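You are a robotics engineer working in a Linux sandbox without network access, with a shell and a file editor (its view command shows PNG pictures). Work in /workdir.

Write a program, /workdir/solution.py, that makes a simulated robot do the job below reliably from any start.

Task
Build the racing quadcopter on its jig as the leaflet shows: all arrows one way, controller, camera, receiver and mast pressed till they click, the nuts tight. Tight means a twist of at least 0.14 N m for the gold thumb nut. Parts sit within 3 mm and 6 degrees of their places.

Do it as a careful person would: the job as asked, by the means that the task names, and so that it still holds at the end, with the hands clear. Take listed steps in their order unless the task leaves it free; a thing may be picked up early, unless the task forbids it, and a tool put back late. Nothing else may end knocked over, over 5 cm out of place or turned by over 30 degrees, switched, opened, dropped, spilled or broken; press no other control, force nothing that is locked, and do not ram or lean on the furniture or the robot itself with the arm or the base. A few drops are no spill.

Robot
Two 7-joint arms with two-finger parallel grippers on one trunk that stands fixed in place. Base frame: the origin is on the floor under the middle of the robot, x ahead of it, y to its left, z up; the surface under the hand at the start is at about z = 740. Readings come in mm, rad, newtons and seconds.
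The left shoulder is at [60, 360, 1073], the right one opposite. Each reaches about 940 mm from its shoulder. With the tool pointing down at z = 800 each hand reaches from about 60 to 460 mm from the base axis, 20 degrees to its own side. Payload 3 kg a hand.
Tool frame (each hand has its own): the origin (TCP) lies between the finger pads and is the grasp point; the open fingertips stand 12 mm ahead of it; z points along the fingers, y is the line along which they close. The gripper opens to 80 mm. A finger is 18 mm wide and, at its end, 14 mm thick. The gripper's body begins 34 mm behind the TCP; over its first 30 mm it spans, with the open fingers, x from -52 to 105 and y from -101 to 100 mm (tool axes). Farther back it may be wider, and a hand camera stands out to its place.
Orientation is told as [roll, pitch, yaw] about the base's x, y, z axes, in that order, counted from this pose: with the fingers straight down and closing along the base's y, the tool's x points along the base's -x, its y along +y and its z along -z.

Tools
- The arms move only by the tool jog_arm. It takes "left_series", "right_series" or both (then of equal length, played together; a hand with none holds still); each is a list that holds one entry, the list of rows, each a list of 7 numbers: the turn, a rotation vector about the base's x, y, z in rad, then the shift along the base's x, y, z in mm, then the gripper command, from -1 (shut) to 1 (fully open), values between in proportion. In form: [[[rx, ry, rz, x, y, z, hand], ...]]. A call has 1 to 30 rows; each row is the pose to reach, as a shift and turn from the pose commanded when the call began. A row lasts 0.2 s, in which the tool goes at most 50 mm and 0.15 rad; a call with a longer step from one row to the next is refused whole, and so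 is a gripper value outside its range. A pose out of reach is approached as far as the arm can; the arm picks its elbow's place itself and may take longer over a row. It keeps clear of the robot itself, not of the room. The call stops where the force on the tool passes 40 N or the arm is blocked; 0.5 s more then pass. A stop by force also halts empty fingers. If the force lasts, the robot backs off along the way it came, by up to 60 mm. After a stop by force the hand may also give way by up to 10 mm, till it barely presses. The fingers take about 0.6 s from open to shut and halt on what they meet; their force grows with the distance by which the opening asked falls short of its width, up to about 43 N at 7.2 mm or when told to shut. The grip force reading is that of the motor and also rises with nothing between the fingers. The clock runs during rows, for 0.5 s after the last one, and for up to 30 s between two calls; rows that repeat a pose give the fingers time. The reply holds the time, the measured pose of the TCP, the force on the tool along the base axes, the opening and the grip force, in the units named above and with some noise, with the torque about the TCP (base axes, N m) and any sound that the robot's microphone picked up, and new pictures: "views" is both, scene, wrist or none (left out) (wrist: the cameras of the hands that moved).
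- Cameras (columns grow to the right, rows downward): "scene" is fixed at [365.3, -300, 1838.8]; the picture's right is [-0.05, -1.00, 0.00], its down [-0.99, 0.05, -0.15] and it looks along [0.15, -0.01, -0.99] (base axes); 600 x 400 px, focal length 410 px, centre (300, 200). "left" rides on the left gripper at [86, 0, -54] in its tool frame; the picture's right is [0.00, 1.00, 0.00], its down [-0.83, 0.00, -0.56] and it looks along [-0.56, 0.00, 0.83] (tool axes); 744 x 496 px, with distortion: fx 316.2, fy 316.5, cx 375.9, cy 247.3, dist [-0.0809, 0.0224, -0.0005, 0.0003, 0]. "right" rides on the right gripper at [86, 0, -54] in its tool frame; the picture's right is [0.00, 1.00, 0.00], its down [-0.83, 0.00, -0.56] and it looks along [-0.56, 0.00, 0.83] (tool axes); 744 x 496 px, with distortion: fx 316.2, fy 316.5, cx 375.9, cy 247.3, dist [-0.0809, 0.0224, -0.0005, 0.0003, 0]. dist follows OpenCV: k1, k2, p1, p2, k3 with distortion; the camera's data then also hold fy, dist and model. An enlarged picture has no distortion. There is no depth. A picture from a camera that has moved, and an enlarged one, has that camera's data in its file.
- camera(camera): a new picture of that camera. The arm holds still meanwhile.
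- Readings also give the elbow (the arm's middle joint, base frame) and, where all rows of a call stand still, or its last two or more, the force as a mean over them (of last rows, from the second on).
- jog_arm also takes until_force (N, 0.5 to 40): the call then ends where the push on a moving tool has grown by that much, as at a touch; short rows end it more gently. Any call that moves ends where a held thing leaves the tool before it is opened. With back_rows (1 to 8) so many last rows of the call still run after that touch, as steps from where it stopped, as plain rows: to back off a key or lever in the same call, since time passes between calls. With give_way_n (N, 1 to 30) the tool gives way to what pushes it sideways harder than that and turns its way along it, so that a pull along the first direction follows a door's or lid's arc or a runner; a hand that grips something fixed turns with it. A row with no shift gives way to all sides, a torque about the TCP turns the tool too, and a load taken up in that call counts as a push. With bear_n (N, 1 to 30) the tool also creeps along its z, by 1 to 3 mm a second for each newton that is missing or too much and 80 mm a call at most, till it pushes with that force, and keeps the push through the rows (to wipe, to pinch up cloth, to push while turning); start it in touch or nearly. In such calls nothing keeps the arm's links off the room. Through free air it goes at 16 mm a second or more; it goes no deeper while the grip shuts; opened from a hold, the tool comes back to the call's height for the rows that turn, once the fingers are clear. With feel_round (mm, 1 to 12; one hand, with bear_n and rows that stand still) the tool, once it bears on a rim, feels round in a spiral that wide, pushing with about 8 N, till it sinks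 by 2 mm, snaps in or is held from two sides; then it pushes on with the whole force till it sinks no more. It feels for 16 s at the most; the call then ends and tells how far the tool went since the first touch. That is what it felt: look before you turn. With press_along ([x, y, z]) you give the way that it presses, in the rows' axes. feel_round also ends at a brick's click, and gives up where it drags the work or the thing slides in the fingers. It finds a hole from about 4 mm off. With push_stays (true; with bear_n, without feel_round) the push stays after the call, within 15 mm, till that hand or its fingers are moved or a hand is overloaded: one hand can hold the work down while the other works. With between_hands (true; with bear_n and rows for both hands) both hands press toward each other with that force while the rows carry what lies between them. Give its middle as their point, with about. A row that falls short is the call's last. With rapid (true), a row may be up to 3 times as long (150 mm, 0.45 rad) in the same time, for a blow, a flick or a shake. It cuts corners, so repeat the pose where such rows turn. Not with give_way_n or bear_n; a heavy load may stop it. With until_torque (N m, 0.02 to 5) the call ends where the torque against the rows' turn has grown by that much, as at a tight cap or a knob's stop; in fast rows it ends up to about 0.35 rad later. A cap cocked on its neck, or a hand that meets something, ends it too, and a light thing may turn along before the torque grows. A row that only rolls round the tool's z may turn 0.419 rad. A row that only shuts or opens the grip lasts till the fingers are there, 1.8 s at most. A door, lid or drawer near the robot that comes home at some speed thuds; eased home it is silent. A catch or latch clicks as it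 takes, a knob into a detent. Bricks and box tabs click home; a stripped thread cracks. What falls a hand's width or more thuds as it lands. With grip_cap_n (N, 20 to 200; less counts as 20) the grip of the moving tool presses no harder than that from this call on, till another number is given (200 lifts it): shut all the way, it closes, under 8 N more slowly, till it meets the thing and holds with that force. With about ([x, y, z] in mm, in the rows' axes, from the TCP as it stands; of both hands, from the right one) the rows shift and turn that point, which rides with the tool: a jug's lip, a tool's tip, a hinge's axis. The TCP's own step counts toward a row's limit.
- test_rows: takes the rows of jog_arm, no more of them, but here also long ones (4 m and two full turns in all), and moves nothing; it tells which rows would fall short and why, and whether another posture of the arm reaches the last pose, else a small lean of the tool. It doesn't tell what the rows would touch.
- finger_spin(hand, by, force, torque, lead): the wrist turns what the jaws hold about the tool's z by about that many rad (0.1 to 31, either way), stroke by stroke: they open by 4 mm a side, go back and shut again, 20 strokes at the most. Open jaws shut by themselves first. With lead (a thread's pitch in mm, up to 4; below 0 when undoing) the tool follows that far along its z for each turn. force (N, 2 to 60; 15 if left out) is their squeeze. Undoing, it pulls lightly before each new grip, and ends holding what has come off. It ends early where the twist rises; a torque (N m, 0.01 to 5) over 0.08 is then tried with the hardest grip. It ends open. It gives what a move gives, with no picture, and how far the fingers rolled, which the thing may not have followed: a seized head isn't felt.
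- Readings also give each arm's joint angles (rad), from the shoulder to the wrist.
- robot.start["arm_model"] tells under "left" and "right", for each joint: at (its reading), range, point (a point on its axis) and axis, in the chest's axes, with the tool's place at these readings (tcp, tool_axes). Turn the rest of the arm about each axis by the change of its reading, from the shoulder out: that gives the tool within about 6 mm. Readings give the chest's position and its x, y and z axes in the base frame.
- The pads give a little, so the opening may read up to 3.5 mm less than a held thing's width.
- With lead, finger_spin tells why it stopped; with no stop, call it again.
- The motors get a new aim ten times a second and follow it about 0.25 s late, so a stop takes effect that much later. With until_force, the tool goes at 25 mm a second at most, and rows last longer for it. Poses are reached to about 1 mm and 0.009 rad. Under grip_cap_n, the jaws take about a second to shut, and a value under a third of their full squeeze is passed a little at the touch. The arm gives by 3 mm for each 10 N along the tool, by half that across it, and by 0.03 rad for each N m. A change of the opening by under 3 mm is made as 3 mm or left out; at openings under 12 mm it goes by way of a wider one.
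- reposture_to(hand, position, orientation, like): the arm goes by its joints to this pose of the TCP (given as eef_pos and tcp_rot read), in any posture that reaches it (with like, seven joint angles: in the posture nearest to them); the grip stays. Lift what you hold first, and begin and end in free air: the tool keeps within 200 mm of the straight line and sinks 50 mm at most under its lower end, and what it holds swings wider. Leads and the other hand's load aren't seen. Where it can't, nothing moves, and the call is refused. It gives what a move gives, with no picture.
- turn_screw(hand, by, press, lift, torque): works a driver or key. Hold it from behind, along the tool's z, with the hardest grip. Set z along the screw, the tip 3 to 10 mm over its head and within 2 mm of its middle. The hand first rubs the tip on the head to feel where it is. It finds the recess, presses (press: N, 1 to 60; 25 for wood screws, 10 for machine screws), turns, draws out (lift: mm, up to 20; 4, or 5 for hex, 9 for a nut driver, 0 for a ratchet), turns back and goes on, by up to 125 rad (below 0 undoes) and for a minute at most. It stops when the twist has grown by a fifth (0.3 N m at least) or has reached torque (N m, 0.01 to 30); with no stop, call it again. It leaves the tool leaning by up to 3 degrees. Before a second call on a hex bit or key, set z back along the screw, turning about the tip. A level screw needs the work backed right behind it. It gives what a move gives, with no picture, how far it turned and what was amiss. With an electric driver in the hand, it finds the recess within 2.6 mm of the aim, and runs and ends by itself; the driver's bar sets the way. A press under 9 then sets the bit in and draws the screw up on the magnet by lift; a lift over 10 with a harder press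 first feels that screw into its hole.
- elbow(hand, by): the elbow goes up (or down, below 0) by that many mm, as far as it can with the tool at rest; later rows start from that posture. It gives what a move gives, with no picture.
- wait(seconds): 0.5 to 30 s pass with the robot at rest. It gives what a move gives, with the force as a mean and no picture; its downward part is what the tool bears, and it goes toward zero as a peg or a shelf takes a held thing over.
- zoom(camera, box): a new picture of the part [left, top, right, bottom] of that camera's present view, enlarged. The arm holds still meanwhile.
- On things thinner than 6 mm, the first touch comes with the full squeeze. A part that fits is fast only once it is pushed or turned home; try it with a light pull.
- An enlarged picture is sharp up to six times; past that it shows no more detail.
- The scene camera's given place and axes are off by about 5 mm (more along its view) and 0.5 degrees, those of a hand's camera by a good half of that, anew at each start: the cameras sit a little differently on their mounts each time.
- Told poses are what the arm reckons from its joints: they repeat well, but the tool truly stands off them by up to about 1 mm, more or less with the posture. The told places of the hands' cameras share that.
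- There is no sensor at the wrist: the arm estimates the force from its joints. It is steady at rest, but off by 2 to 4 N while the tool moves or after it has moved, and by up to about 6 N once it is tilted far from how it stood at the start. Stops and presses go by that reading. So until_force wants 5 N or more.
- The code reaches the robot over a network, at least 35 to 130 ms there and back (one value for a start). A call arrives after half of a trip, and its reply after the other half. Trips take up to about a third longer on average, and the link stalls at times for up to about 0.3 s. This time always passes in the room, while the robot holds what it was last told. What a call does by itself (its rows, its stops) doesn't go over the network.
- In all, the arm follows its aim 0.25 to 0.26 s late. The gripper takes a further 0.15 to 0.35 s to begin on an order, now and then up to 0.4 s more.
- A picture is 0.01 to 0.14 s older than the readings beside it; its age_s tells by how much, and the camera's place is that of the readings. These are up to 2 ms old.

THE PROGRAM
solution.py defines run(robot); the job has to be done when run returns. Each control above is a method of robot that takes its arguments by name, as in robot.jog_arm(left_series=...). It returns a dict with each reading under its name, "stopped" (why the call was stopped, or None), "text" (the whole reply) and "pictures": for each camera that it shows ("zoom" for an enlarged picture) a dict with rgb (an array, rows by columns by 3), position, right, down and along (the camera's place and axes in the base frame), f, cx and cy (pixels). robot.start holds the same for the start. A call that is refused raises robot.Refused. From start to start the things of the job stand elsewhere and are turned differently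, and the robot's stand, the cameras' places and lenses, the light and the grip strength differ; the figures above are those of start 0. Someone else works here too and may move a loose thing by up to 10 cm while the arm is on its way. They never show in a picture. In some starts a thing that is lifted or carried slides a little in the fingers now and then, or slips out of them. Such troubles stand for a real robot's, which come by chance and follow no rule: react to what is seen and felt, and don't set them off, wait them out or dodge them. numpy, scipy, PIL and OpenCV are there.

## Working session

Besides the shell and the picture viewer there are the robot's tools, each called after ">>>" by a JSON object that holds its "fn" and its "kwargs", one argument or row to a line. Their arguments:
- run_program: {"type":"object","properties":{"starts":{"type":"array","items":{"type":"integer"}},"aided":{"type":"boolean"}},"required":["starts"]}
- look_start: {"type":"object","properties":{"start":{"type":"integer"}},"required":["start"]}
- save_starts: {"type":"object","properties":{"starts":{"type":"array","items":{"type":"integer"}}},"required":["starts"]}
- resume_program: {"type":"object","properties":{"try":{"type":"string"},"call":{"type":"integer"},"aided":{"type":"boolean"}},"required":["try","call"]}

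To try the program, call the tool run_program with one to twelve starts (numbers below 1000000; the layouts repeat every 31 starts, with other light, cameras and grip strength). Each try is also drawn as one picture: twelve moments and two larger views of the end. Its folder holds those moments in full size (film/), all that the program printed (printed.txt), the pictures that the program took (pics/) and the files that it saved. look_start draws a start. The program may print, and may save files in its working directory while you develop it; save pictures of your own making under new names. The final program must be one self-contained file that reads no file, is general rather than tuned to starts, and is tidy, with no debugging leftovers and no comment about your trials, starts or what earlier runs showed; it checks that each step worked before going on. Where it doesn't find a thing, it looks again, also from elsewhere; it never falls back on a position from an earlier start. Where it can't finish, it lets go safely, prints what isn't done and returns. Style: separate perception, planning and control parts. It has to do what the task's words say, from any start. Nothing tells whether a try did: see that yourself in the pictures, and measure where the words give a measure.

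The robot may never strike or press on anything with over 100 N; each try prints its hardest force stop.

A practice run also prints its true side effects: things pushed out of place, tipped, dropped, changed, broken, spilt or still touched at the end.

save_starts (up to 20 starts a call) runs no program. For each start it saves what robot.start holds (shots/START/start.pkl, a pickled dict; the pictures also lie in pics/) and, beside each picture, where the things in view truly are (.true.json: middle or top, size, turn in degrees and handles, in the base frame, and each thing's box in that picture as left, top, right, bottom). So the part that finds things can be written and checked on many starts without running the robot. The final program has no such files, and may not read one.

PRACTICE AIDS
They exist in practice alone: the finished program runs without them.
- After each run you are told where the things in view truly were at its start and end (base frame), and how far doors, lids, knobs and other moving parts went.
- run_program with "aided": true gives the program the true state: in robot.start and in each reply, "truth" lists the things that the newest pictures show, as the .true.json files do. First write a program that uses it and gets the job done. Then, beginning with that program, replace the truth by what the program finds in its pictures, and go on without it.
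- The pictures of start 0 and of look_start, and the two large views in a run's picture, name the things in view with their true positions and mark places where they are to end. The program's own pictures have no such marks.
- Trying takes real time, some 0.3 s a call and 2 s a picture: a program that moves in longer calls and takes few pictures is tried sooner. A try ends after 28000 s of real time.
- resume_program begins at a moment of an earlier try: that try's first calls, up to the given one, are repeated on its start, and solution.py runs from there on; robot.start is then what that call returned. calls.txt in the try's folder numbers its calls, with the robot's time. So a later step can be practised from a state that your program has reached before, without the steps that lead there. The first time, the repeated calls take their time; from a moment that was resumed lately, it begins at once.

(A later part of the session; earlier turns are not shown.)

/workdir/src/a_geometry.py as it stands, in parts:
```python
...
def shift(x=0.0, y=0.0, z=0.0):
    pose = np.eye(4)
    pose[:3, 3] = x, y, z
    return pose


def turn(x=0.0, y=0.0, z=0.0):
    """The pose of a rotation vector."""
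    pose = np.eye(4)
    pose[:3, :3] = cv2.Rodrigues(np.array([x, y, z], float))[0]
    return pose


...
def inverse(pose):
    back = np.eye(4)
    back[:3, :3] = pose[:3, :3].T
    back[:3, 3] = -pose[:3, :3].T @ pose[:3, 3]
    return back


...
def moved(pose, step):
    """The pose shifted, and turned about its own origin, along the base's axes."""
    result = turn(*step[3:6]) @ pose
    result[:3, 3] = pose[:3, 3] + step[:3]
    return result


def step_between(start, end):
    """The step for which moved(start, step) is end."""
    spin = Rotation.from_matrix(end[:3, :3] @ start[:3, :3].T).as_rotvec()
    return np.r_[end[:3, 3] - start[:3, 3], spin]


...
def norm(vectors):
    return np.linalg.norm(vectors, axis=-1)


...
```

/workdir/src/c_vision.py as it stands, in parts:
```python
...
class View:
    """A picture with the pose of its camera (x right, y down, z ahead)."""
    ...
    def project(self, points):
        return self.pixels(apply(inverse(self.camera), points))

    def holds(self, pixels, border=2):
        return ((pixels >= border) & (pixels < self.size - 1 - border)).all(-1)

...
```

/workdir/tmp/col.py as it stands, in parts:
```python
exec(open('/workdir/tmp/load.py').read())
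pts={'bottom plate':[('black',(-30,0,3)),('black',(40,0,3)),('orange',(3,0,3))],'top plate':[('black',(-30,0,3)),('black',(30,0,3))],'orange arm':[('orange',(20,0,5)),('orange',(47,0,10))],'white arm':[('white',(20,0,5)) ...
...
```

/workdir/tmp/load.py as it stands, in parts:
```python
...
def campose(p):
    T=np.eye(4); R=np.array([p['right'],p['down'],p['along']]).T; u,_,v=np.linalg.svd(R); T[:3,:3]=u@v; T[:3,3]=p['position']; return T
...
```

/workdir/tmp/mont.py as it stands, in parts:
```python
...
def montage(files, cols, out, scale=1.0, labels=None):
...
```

View /workdir/start0/pics/000_scene.png

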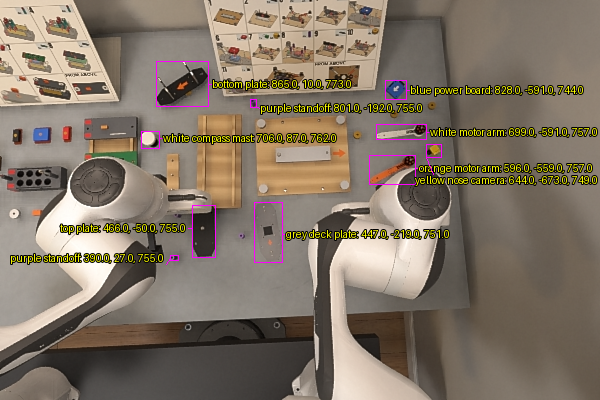

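```bash
cd /workdir; cat tmp/fing2.py; cat solution.py; cat tmp/mont.py; ls runs/008_start33 runs/008_start33/pics | head -50; python3 -c "
import pickle
s=pickle.load(open('shots/4/start.pkl','rb')); print(s.keys()); print(s['arm_model']); print(s['text'])"
```

```text
exec(open('/workdir/tmp/fing.py').read())
import glob
def finger(d):
    pad=np.vstack([xz(prof(d['a'],d['z0'],d['z1'],d['c'],d['e']),d['g0'],d['g1']),xz(prof(d['a']-d['i'],d['z0']+d['iz'],d['z1']-d['iz2'],d['c'],d['e']),0,0.01)])
    tip=xz(prof(d['a'],d['z0'],d['z1'],d['c'],d['e']),d['g1'],d['g2'])
    slant=np.array([(s*x,y,z) for s in(1,-1) for x,y,z in [(d['a'],d['g3'],d['z0']),(d['a'],d['g4'],d['z0']),(d['b'],d['h2'],d['zt']),(d['b'],d['h1'],d['zt'])]])
    root=box(-d['b'],d['b'],d['h3'],d['h2'],-36,d['zt'])
    return [pad,tip,slant,root]
d=dict(a=8.8,z0=-4.8,z1=12,c=2,e=2,g0=1.2,g1=10,g2=14.5,g3=8.5,g4=15.8,i=3,iz=3,iz2=1,b=10.5,h1=18,h2=26.3,h3=13,zt=-22)
pics=[(o[k]['pic'],o[k]['w'],'4') for k in (0,1,2)]
for f in sorted(glob.glob('runs/008*/survey.pkl')):
    pics+=[(x['pic'],x['w'],f[14:16]+x['hand'][0]) for x in pickle.load(open(f,'rb'))[0] if x['name']=='finger']
V={};T={}
sh=Shape(finger(d))
for k,(p,w,n) in enumerate(pics):
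    v=View(p,X); S2=Shape(*both(w)(d)); g=grid((5,.4),(5,.4),(4,2),0,0,0); g[:,:3]=g[:,:3]@X[:3,:3].T
    P=refine(S2,best_step(S2,np.eye(4),[v],g,.3)[0],[v],[2,2,2,.004,.004,.004],(1,.6,.4)).pose
    V[k]=v;T[k]=P
# joint dims fit, grouped by opening
for it in range(2):
  ds=[]
  for W in (80,20):
    idx=[k for k,p in enumerate(pics) if abs(p[1]-W)<1]
    dd,sc,b=fitdims(both(W+(.1 if W==80 else -.1)),d,idx,T,[.8,.6,.4,.3,.3],fixed=dict(z1=.01,a=.1,c=.2,e=.2,g1=.2))
    print(W,round(sc,2),round(b,2),' '.join(f'{a}={b:.2f}' for a,b in dd.items())); ds.append(dd)
    A=np.array([T[k][:3,3] for k in idx]); print(A.mean(0),A.std(0))
  d={k:(ds[0][k]+ds[1][k])/2 for k in d}
for k,p in enumerate(pics):
    S2=Shape(*both(p[1])(d)); f=refine(S2,T[k],[V[k]],[2,2,2,.0001,.0001,.0001],(.6,.4,.3,.3))
    if p[2][-1]!='l': print(p[2],p[1],f.pose[:3,3],round(f.score,2),end=' | ')
print(); print('start 4 bundle says',(X@inverse(cam))[:3,3])
print(' '.join(f'{a}={b:.2f}' for a,b in d.items()))
import sys,os
sys.path.insert(0,'/workdir')
from xlib import *
def campose(c,yaw,el):
    R=Rz(yaw)@Ry(np.radians(el-55.85))@R0
    return np.array(c)-R@np.array([86,0,-54.]),R
def run(robot):
    x=X(robot); out=[]; truth={}
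    def rec(h,pic,name):
        out.append(dict(name=name,hand=h,pic=pic,pose=x.pose(h),q=x.last[h+'_joint angles'],w=x.last[h+'_width'],elbow=x.last[h+'_elbow']))
    def shot(h,c,yaw,el,name='survey'):
        r=x.move(h,*campose(c,yaw,el),hold=1,views='wrist')
        if h not in r['pictures']: r=robot.camera(camera=h)
        rec(h,r['pictures'][h],name)
        for t in r['truth']: truth[(t['name'],tuple(t['centre']))]=t
    shot('left',[660,230,1100],0,70)
    shot('left',[470,250,1100],0,70)
    r=robot.zoom(camera='left',box=[130,168,622,496]); rec('left',r['pictures']['zoom'],'finger')
    shot('right',[480,-340,1100],0,70)
    shot('right',[690,-340,1100],0,70)
    shot('right',[650,-120,1100],0,70)
    shot('right',[470,-120,1100],0,70)
    r=robot.zoom(camera='right',box=[130,168,622,496]); rec('right',r['pictures']['zoom'],'finger')
    r=x.move('right',*x.pose('right'),g=-0.5,hold=5)
    r=robot.zoom(camera='right',box=[220,288,532,496]); rec('right',r['pictures']['zoom'],'finger')
    pickle.dump((out,list(truth.values())),open('survey.pkl','wb'))
import cv2, numpy as np, sys
def montage(files, cols, out, scale=1.0, labels=None):
    ims=[cv2.imread(f) if isinstance(f,str) else f for f in files]
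    h=max(i.shape[0] for i in ims); w=max(i.shape[1] for i in ims)
    rows=(len(ims)+cols-1)//cols
    M=np.zeros((rows*h,cols*w,3),np.uint8)
    for k,i in enumerate(ims):
        i=i.copy()
        if labels: cv2.putText(i,str(labels[k]),(5,20),0,0.7,(0,255,255),2)
        M[k//cols*h:k//cols*h+i.shape[0],k%cols*w:k%cols*w+i.shape[1]]=i
    if scale!=1: M=cv2.resize(M,None,fx=scale,fy=scale,interpolation=cv2.INTER_AREA)
    cv2.imwrite(out,M)
runs/008_start33:
calls.txt
film
film.png
pics
printed.txt
solution.py
survey.pkl

runs/008_start33/pics:
000_left.json
000_left.png
000_right.json
000_right.png
000_scene.json
000_scene.png
001_left.json
001_left.png
002_left.json
002_left.png
003_zoom.json
003_zoom.png
004_right.json
004_right.png
006_right.json
006_right.png
007_right.json
007_right.png
008_right.json
008_right.png
010_zoom.json
010_zoom.png
012_zoom.json
012_zoom.png
dict_keys(['stopped', 'text', 't', 'left_eef_pos', 'left_tcp_rot', 'left_force', 'left_wrist_torque', 'left_width', 'left_finger_force', 'left_joint angles', 'left_elbow', 'right_eef_pos', 'right_tcp_rot', 'right_force', 'right_wrist_torque', 'right_width', 'right_finger_force', 'right_joint angles', 'right_elbow', 'chest position', 'chest axes', 'pictures', 'arm_model'])
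{'left': {'at': [0.20333, 0.18047, 0.09791, 1.87675, -0.01955, 1.08542, 0.3091], 'range': [[-2.86234, 2.86234], [-1.72788, 1.72788], [-2.86234, 2.86234], [0.10472, 3.03687], [-2.86234, 2.86234], [-0.57596, 3.12414], [-3.64774, 2.07694]], 'point': [[60.0, 360.0, 0.0], [60.0, 360.0, 0.0], [115.5, 348.6, 310.9], [193.0, 324.3, 296.1], [553.7, 211.0, 190.0], [553.7, 211.0, 190.0], [637.6, 184.2, 82.9]], 'axis': [[0.0, 0.0, -1.0], [0.2019, 0.9794, 0.0], [-0.1757, 0.0362, -0.9838], [0.2951, 0.9553, -0.0175], [-0.8427, 0.2689, 0.4665], [0.3039, 0.9527, -0.0002], [0.0001, 0.0002, 1.0]], 'slides': [False, False, False, False, False, False, False], 'tcp': [637.6, 184.2, -17.1], 'tool_axes': [[-1.0, -0.0003, 0.0001], [-0.0003, 1.0, -0.0002], [-0.0001, -0.0002, -1.0]]}, 'right': {'at': [-0.00698, -0.32952, 0.08255, 2.64644, 0.03229, 0.82257, 0.04346], 'range': [[-2.86234, 2.86234], [-1.72788, 1.72788], [-2.86234, 2.86234], [0.10472, 3.03687], [-2.86234, 2.86234], [-0.57596, 3.12414], [-3.64774, 2.07694]], 'point': [[60.0, -360.0, 0.0], [60.0, -360.0, 0.0], [-42.3, -359.3, 299.0], [35.6, -353.0, 325.6], [372.9, -334.4, 125.3], [372.9, -334.4, 125.3], [461.0, -330.4, 18.4]], 'axis': [[0.0, 0.0, 1.0], [0.007, 1.0, 0.0], [-0.3237, 0.0023, 0.9462], [-0.071, 0.9971, -0.0267], [0.7332, 0.034, -0.6792], [-0.0491, 0.9988, -0.003], [0.0017, -0.0029, -1.0]], 'slides': [False, False, False, False, False, False, False], 'tcp': [461.1, -330.7, -81.6], 'tool_axes': [[-1.0, -0.0057, -0.0017], [-0.0057, 1.0, -0.0029], [0.0017, -0.0029, -1.0]]}}
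t: 0.0
left_eef_pos: [637.6, 184.5, 1055.9]
left_tcp_rot: [0.0, 0.0, 0.0]
left_force: [0.0, 0.0, 0.0]
left_wrist_torque: [0.0, 0.0, 0.0]
left_width: 80.1
left_finger_force: 0.0
left_joint angles: [0.202, 0.18, 0.098, 1.876, -0.019, 1.086, 0.309]
left_elbow: [192.9, 323.9, 1368.9]
right_eef_pos: [461.1, -330.6, 991.4]
right_tcp_rot: [-0.003, -0.002, 0.005]
right_force: [0.0, 0.0, 0.0]
right_wrist_torque: [0.0, 0.0, 0.0]
right_width: 80.1
right_finger_force: 0.1
right_joint angles: [-0.007, -0.33, 0.082, 2.646, 0.031, 0.822, 0.044]
right_elbow: [35.8, -353.0, 1399.0]
chest position: [0.2, -0.0, 1072.9]
chest axes: [[1.0, 0.0004, 0.0], [-0.0004, 1.0, 0.0], [0.0, 0.0, 1.0]]
```

```bash
cd /workdir; cat tmp/fing.py; python3 -c "
exec(open('tmp/load.py').read())
o,t=pickle.load(open('runs/008_start41/survey.pkl','rb'))
ims=[x['pic']['rgb'][:,:,::-1] for x in o if x['name']=='survey']
montage(ims,2,'tmp/m.png')
for x in t: print(x)
"
```

```text
__name__='x'
src=open('/workdir/tmp/fit2.py').read()
exec(open('/workdir/tmp/dims.py').read()); from xlib import rpy
exec(src[src.index('def fitdims'):src.index("if __name__")].replace('[2,2,2,.005,.005,.01]','[1,1,1,.0005,.0005,.0005]'))
X=np.eye(4); X[:3,:3]=np.array([[0,1,0],[-.827,0,-.5622],[-.5622,0,.827]]).T; X[:3,3]=86.1,0,-53.8
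def xz(out,y0,y1): return np.array([(x,y,z) for x,z in out for y in (y0,y1)])
def prof(a,z0,z1,c,e): return [(-a,z0),(a,z0),(a,z1-c),(a-e,z1),(e-a,z1),(-a,z1-c)]
def finger(d):
    pad=np.vstack([xz(prof(d['a'],d['z0'],d['z1'],d['c'],d['e']),d['g0'],d['g1']),xz(prof(d['a']-d['i'],d['z0']+d['iz'],d['z1']-d['iz2'],d['c'],d['e']),0,0.01)])
    tip=xz(prof(d['a'],d['zk'],d['z1'],d['c'],d['e']),d['g1'],d['g2'])
    slant=np.array([(s*x,y,z) for s in(1,-1) for x,y,z in [(d['a'],d['g1'],d['zk']),(d['a'],d['g2'],d['zk']),(d['b'],d['h2'],d['zt']),(d['b'],d['h1'],d['zt']),(d['a'],d['g3'],d['z0'])]])
    root=box(-d['b'],d['b'],d['h3'],d['h2'],-36,d['zt'])
    return [pad,tip,slant,root]
def both(w): return lambda d:([apply(turn(0,0,a)@shift(0,w/2,0),s) for a in (0,np.pi) for s in finger(d)],[])
d=dict(a=8.8,z0=-8,z1=12,c=2.5,e=2.5,g0=1.5,g1=10.3,g2=14.3,g3=7.5,i=2,iz=2,iz2=1,zk=-5,b=10.5,h1=18,h2=26,h3=13,zt=-23)
o=pickle.load(open('runs/007_start4/survey.pkl','rb'))[6:]
cam=X@motion([.6,2,-.85,-.0017,-.0028,-.0028])
ims=[]
for k in (0,1,2):
    v=View(o[k]['pic'],cam); im=draw(v,[(Shape(*both(o[k]['w'])(d)),np.eye(4))],2500); ims.append(cv2.resize(im[100:400,372:744] if k else im[100:400,372:744],None,fx=1.7,fy=1.7))
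    ims.append(cv2.resize((255*(v.rgb[100:400,372:744,::-1]/255.)**.55).astype('u1'),None,fx=1.7,fy=1.7))
if sys.argv[-1]=='show': montage(ims[::2]+ims[1::2],3,'tmp/m.png')
{'name': 'bottom plate', 'centre': [457.0, 97.0, 779.0], 'size': [155.0, 58.0, 52.0], 'yaw': -99.0, 'tilt': 23, 'foot_top_z': [738.0, 819.0]}
{'name': 'orange motor arm', 'centre': [708.0, -297.0, 757.0], 'size': [132.0, 31.0, 34.0], 'yaw': -9.0, 'tilt': 0, 'foot_top_z': [740.0, 774.0]}
{'name': 'orange motor arm', 'centre': [528.0, -359.0, 757.0], 'size': [132.0, 31.0, 34.0], 'yaw': -88.0, 'tilt': 0, 'foot_top_z': [740.0, 774.0]}
{'name': 'white motor arm', 'centre': [608.0, -340.0, 757.0], 'size': [132.0, 31.0, 34.0], 'yaw': -90.0, 'tilt': 0, 'foot_top_z': [740.0, 774.0]}
{'name': 'white motor arm', 'centre': [421.0, -323.0, 757.0], 'size': [132.0, 31.0, 34.0], 'yaw': -120.0, 'tilt': 0, 'foot_top_z': [740.0, 774.0]}
{'name': 'grey deck plate', 'centre': [430.0, -91.0, 751.0], 'size': [155.0, 58.0, 22.0], 'yaw': 122.0, 'tilt': 0, 'foot_top_z': [740.0, 762.0]}
{'name': 'blue power board', 'centre': [785.0, -199.0, 744.0], 'size': [50.0, 41.0, 9.0], 'yaw': 59.0, 'tilt': 0, 'foot_top_z': [740.0, 749.0]}
{'name': 'purple standoff', 'centre': [657.0, -41.0, 761.0], 'size': [12.0, 12.0, 30.0], 'yaw': -111.0, 'tilt': 0, 'foot_top_z': [746.0, 776.0]}
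{'name': 'purple standoff', 'centre': [726.0, 248.0, 749.0], 'size': [12.0, 12.0, 30.0], 'yaw': 2.0, 'tilt': 102, 'foot_top_z': [738.0, 759.0]}
{'name': 'purple standoff', 'centre': [636.0, 243.0, 761.0], 'size': [12.0, 12.0, 30.0], 'yaw': 8.0, 'tilt': 0, 'foot_top_z': [746.0, 776.0]}
{'name': 'purple standoff', 'centre': [616.0, -79.0, 761.0], 'size': [12.0, 12.0, 30.0], 'yaw': 146.0, 'tilt': 0, 'foot_top_z': [746.0, 776.0]}
{'name': 'top plate', 'centre': [853.0, 219.0, 752.0], 'size': [155.0, 58.0, 12.0], 'yaw': -111.0, 'tilt': 7, 'foot_top_z': [738.0, 765.0]}
{'name': 'red flight controller', 'centre': [772.0, -400.0, 745.0], 'size': [41.0, 41.0, 10.0], 'yaw': 3.0, 'tilt': 0, 'foot_top_z': [740.0, 750.0]}
{'name': 'yellow nose camera', 'centre': [417.0, -217.0, 749.0], 'size': [31.0, 19.0, 24.0], 'yaw': -120.0, 'tilt': 90, 'foot_top_z': [740.0, 759.0]}
{'name': 'green tail receiver', 'centre': [468.0, -434.0, 748.0], 'size': [39.0, 25.0, 16.0], 'yaw': -172.0, 'tilt': 0, 'foot_top_z': [740.0, 756.0]}
{'name': 'white compass mast', 'centre': [428.0, 250.0, 762.0], 'size': [38.0, 38.0, 44.0], 'yaw': 43.0, 'tilt': 0, 'foot_top_z': [740.0, 784.0]}
```

View /workdir/tmp/m.png

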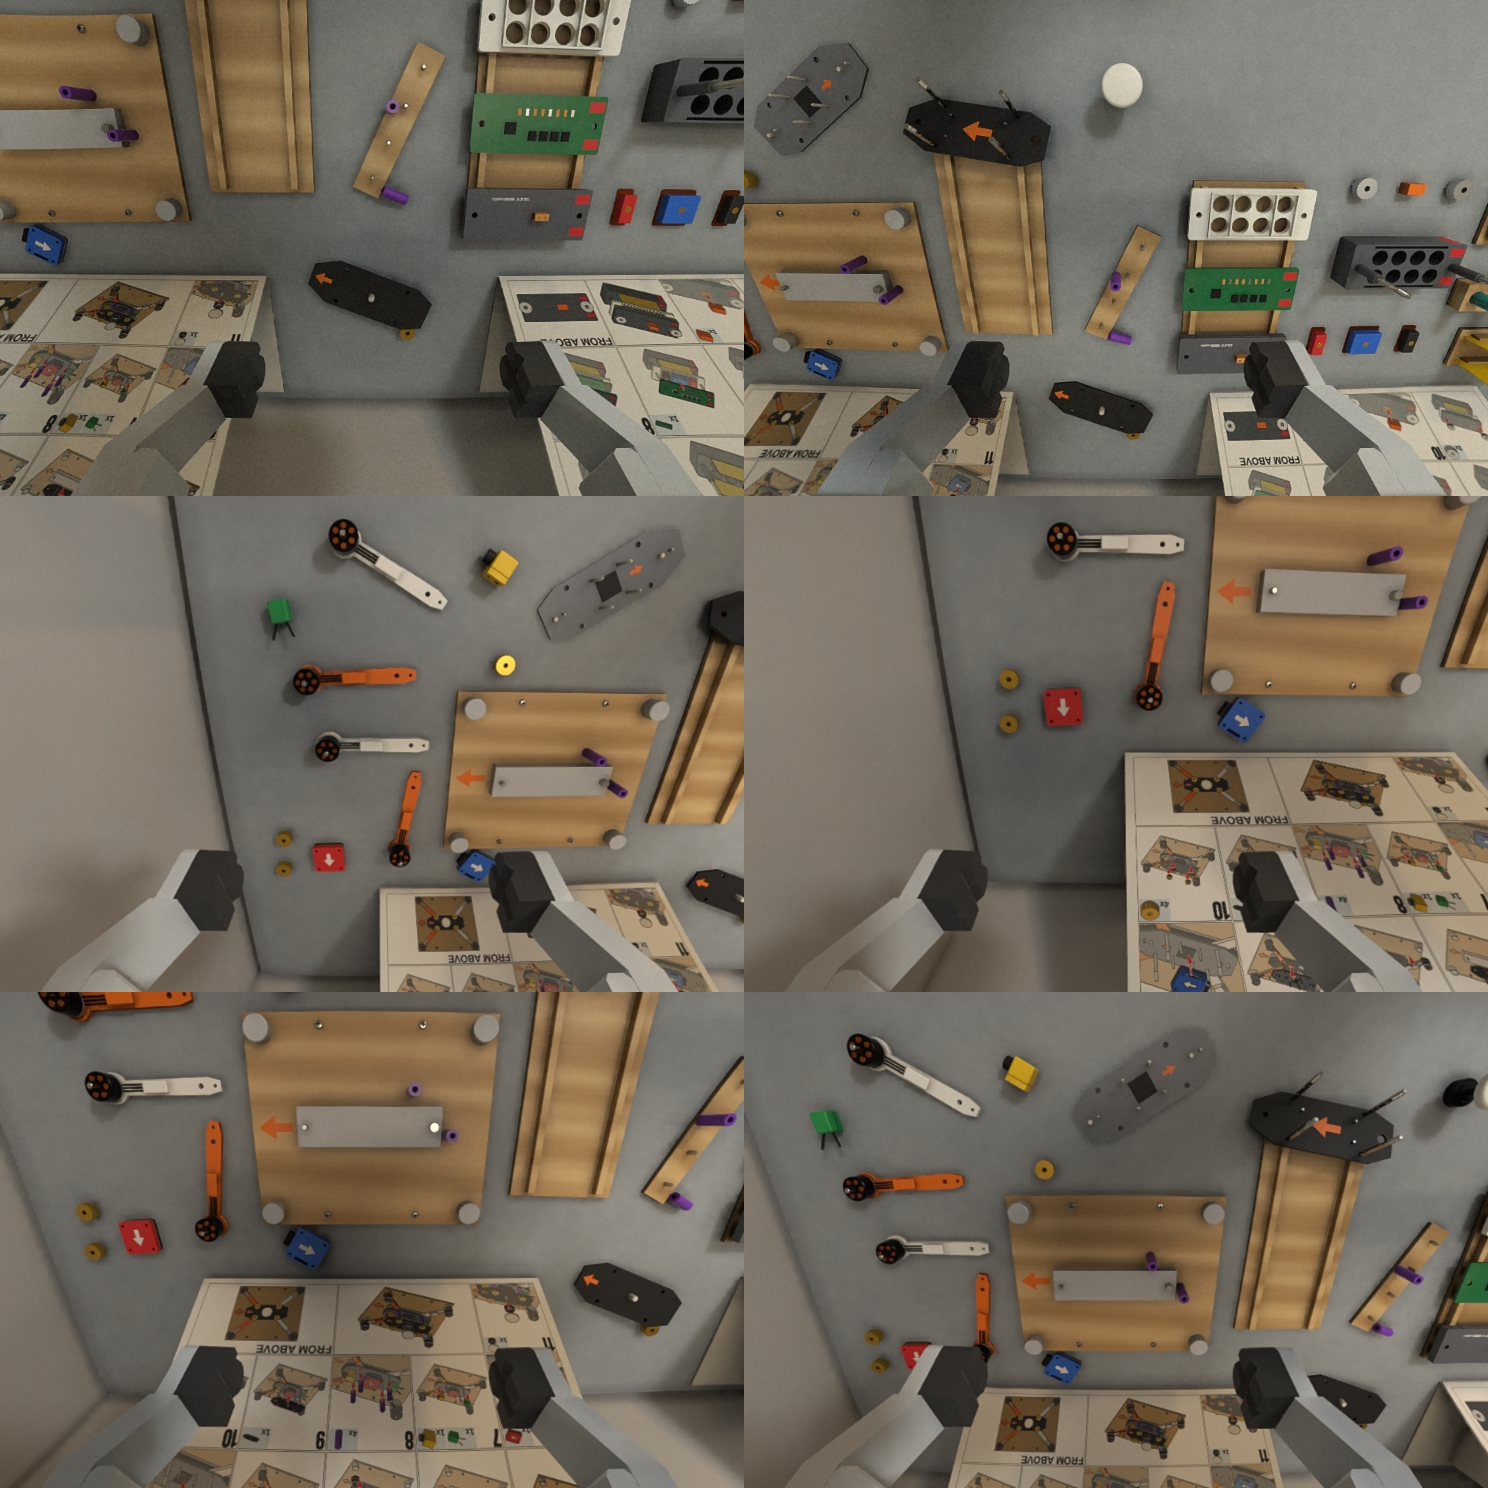

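```bash
cd /workdir
cat > tmp/top.py <<'E'
exec(open('/workdir/tmp/load.py').read())
def surv(s):
    o,t=pickle.load(open(glob.glob(f'/workdir/runs/008_start{s}/survey.pkl')[0],'rb')); return o,t
ims=[]
for s in (33,40,42,47):
    o,t=surv(s)
    xs,ys=np.meshgrid(np.arange(1200,150,-2.),np.arange(750,-900,-2.),indexing='ij'); P=np.c_[xs.ravel(),ys.ravel(),np.full(xs.size,740)]
    best=np.full(len(P),1e9); out=np.zeros((len(P),3),'u1')
    for x in o:
        if x['name']!='survey': continue
        v=View(x['pic'],campose(x['pic'])); px=v.project(P); ok=v.holds(px)&~((px[:,1]>335)&(abs(px[:,0]-376)>100))
        d=norm(P-v.eye); ok&=d<best; best[ok]=d[ok]; q=px[ok].round().astype(int); out[ok]=v.rgb[q[:,1],q[:,0],::-1]
    im=out.reshape(*xs.shape,3).copy()
    for g in range(200,1200,200): cv2.putText(im,str(g),(0,(1200-g)//2),0,.4,(0,255,255)); cv2.line(im,(0,(1200-g)//2),(12,(1200-g)//2),(0,255,255))
    for g in range(-800,750,200): cv2.putText(im,str(g),((750-g)//2,520),0,.4,(0,255,255)); cv2.line(im,((750-g)//2,505),((750-g)//2,525),(0,255,255))
    ims.append(im)
montage(ims,2,'tmp/m.png')
E
python3 tmp/top.py
```

```text
(no output)
```

View /workdir/tmp/m.png

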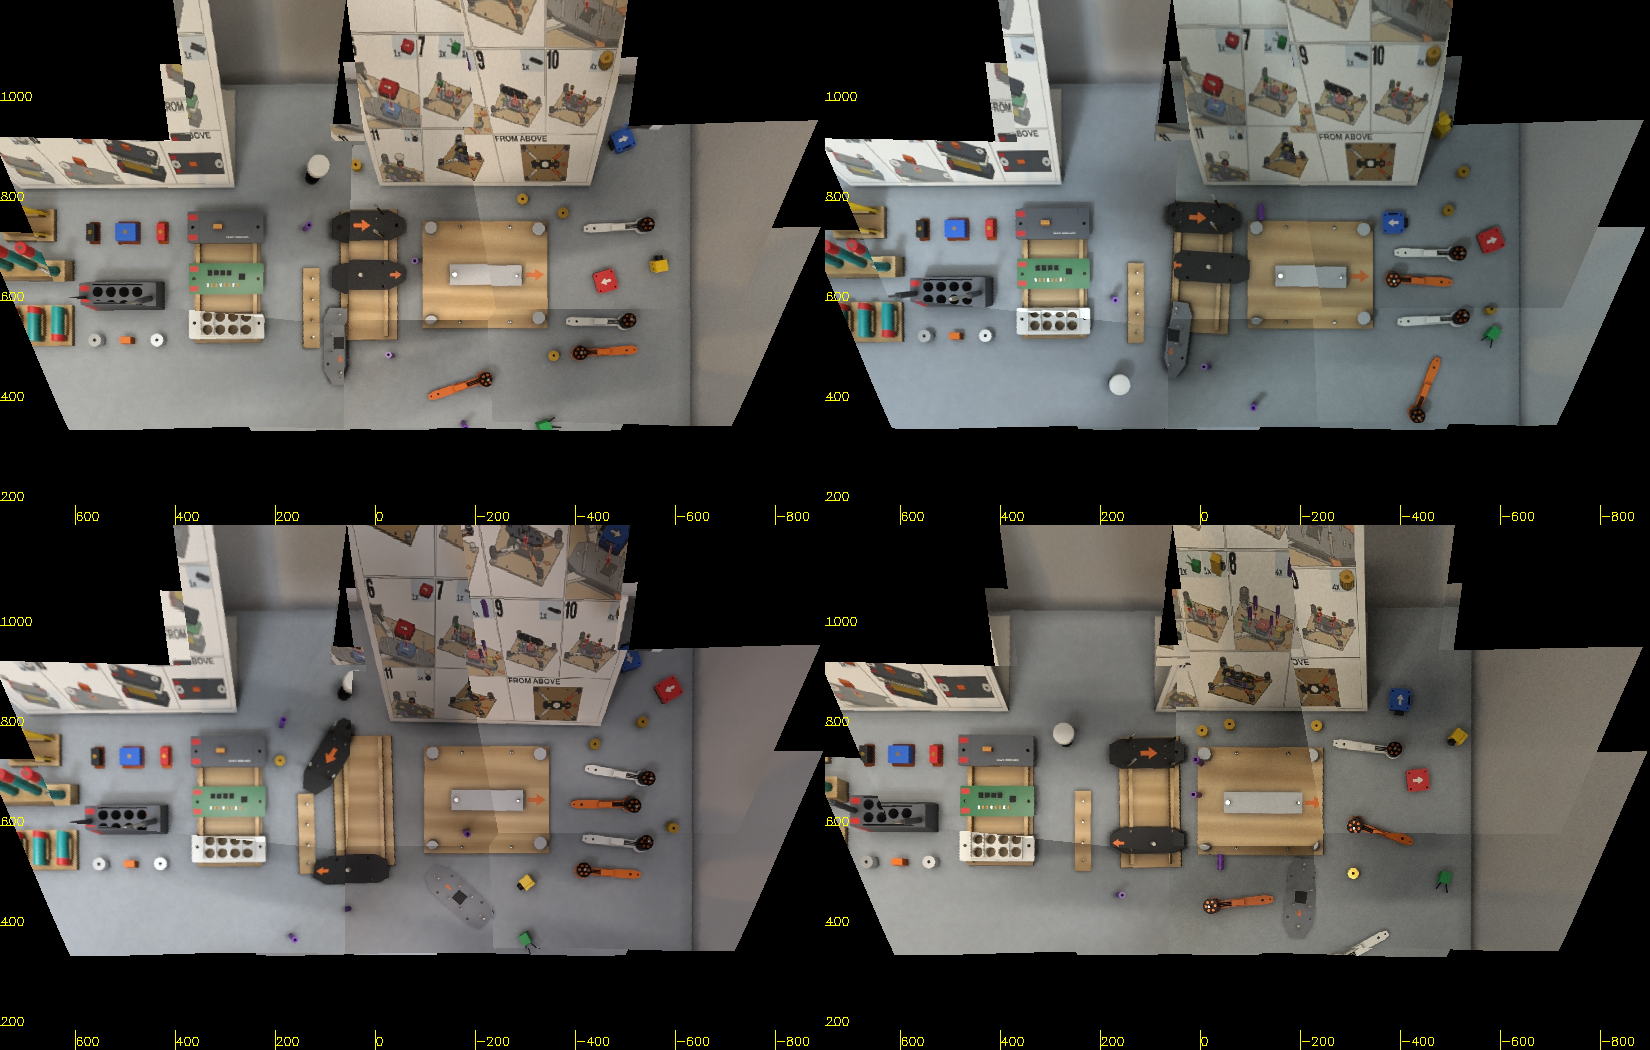

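```bash
cd /workdir; cat > src/g_control.py <<'E'
# =====================================================================================
# Control, part 1: an arm with its gripper and camera
# =====================================================================================

TOOL_DOWN = np.diag([-1.0, 1.0, -1.0, 1.0])
FULLY_OPEN = 80.0


def camera_pose(picture):
    pose = shift(*picture["position"])
    axes = np.array([picture["right"], picture["down"], picture["along"]]).T
    pose[:3, :3] = Rotation.from_matrix(axes).as_matrix()
    return pose


def line(start, end, stride=45.0, swing=0.14):
    """Poses that lead straight from start to end in steps of at most that length and turn."""
    step = step_between(start, end)
    count = max(1, int(np.ceil(max(norm(step[:3]) / stride, norm(step[3:]) / swing))))
    return [moved(start, step * k / count) for k in range(1, count + 1)]


class Hand:
    def __init__(self, robot, side):
        self.robot, self.side = robot, side
        self.read(robot.start)
        self.aim = self.pose
        self.opening = FULLY_OPEN
        self.mount = inverse(self.pose) @ camera_pose(robot.start["pictures"][side])

    def read(self, reply):
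        def reading(name):
            return np.array(reply[f"{self.side}_{name}"], float)

        self.pose = np.eye(4)
        self.pose[:3, :3] = Rotation.from_euler("xyz", reading("tcp_rot")).as_matrix() @ TOOL_DOWN[:3, :3]
        self.pose[:3, 3] = reading("eef_pos")
        self.joints, self.width = reading("joint angles"), float(reading("width"))
        self.force = reading("mean force" if f"{self.side}_mean force" in reply else "force")
        self.reply = reply

    def rows(self, poses):
        grip = float(np.clip(2 * self.opening / FULLY_OPEN - 1, -1, 1))
        steps = [step_between(self.aim, pose).tolist() for pose in poses]
        return {f"{self.side}_series": [[step[3:] + step[:3] + [grip] for step in steps]]}

    def follow(self, poses, **options):
        """Goes through the poses; returns why it was stopped, or None."""
        for first in range(0, len(poses), 20):
            part = poses[first:first + 20]
            self.read(self.robot.jog_arm(**self.rows(part), **options))
            if self.reply["stopped"]:
                self.aim = self.pose
                return self.reply["stopped"]
            self.aim = part[-1]
        return None

    def go(self, pose, stride=45.0, rest=0, **options):
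        return self.follow(line(self.aim, pose, stride) + [pose] * rest, **options)

    def grip(self, opening, **options):
        self.opening = opening
        return self.follow([self.aim], **options)

    def picture(self, box_pixels=None):
        if box_pixels is None:
            return self.robot.camera(camera=self.side)["pictures"][self.side]
        return self.robot.zoom(camera=self.side, box=[float(edge) for edge in box_pixels])["pictures"]["zoom"]
E
cat > dev.py <<'E'
import glob,pickle,time
for f_ in sorted(glob.glob('/workdir/src/[a-y]_*.py')): exec(compile(open(f_).read(),f_,'exec'))
np.set_printoptions(suppress=True,precision=2,linewidth=170)
E
cat > solution.py <<'E'
exec(open('/workdir/dev.py').read())
JIG={33:(645,-220),47:(640,-120),40:(645,-220),42:(645,-222)}
def look(h,P,dist,yaw,el):
    T=turn(0,0,yaw*DEG)@turn(0,(el-55.8)*DEG,0)@TOOL_DOWN
    cam=T@h.mount; T[:3,3]=np.array(P)-dist*cam[:3,2]-cam[:3,3]; return T
def run(robot):
    import os
    s=int(os.getcwd().split('start')[-1]); jx,jy=JIG[s%31+31]
    L,R=Hand(robot,'left'),Hand(robot,'right'); out=[]
    def rec(h,name,box=None): out.append(dict(name=name,hand=h.side,pic=h.picture(box),pose=h.pose,w=h.width,q=h.joints,mount=h.mount))
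    def go(h,T):
        r=h.go(T,rest=1)
        if r or norm(step_between(h.pose,T)[:3])>2: print('stop',r,step_between(h.pose,T))
    J=[jx,jy,750]
    go(L,look(L,[600,400,740],330,0,60))
    for el,yaw,d in ((65,0,260),(60,70,240),(60,140,240),(60,-70,240),(85,0,240),(45,-30,230)):
        go(R,look(R,J,d,yaw,el)); rec(R,'jig')
        if el!=85: rec(R,'jigz',[130,60,622,388])
    go(R,look(R,[jx-170,jy-60,740],260,0,56))
    for w in (80,50,20,0):
        R.grip(w); print(w,R.width,R.reply['t'],R.reply['right_finger_force']); R.follow([R.aim]*2); rec(R,'finger',[130,168,622,496] if w>30 else [220,288,532,496])
    R.grip(80)
    go(R,look(R,[jx+220,jy,860],420,0,35)); rec(R,'leaf')
    go(R,look(R,[jx+220,jy,860],400,25,35)); rec(R,'leaf')
    go(R,look(R,[jx,jy-350,740],330,0,56)); rec(R,'wall')
    for yaw,el in((0,70),(-60,50),(60,50)):
        go(L,look(L,[jx,jy+290,740],250,yaw,el)); rec(L,'rack')
    go(L,look(L,[jx+200,jy+200,840],380,-40,35)); rec(L,'leaf')
    pickle.dump(out,open('survey.pkl','wb')); print(R.reply['text'])
E
python3 -c "exec(open('dev.py').read())"
```

```text
(no output)
```

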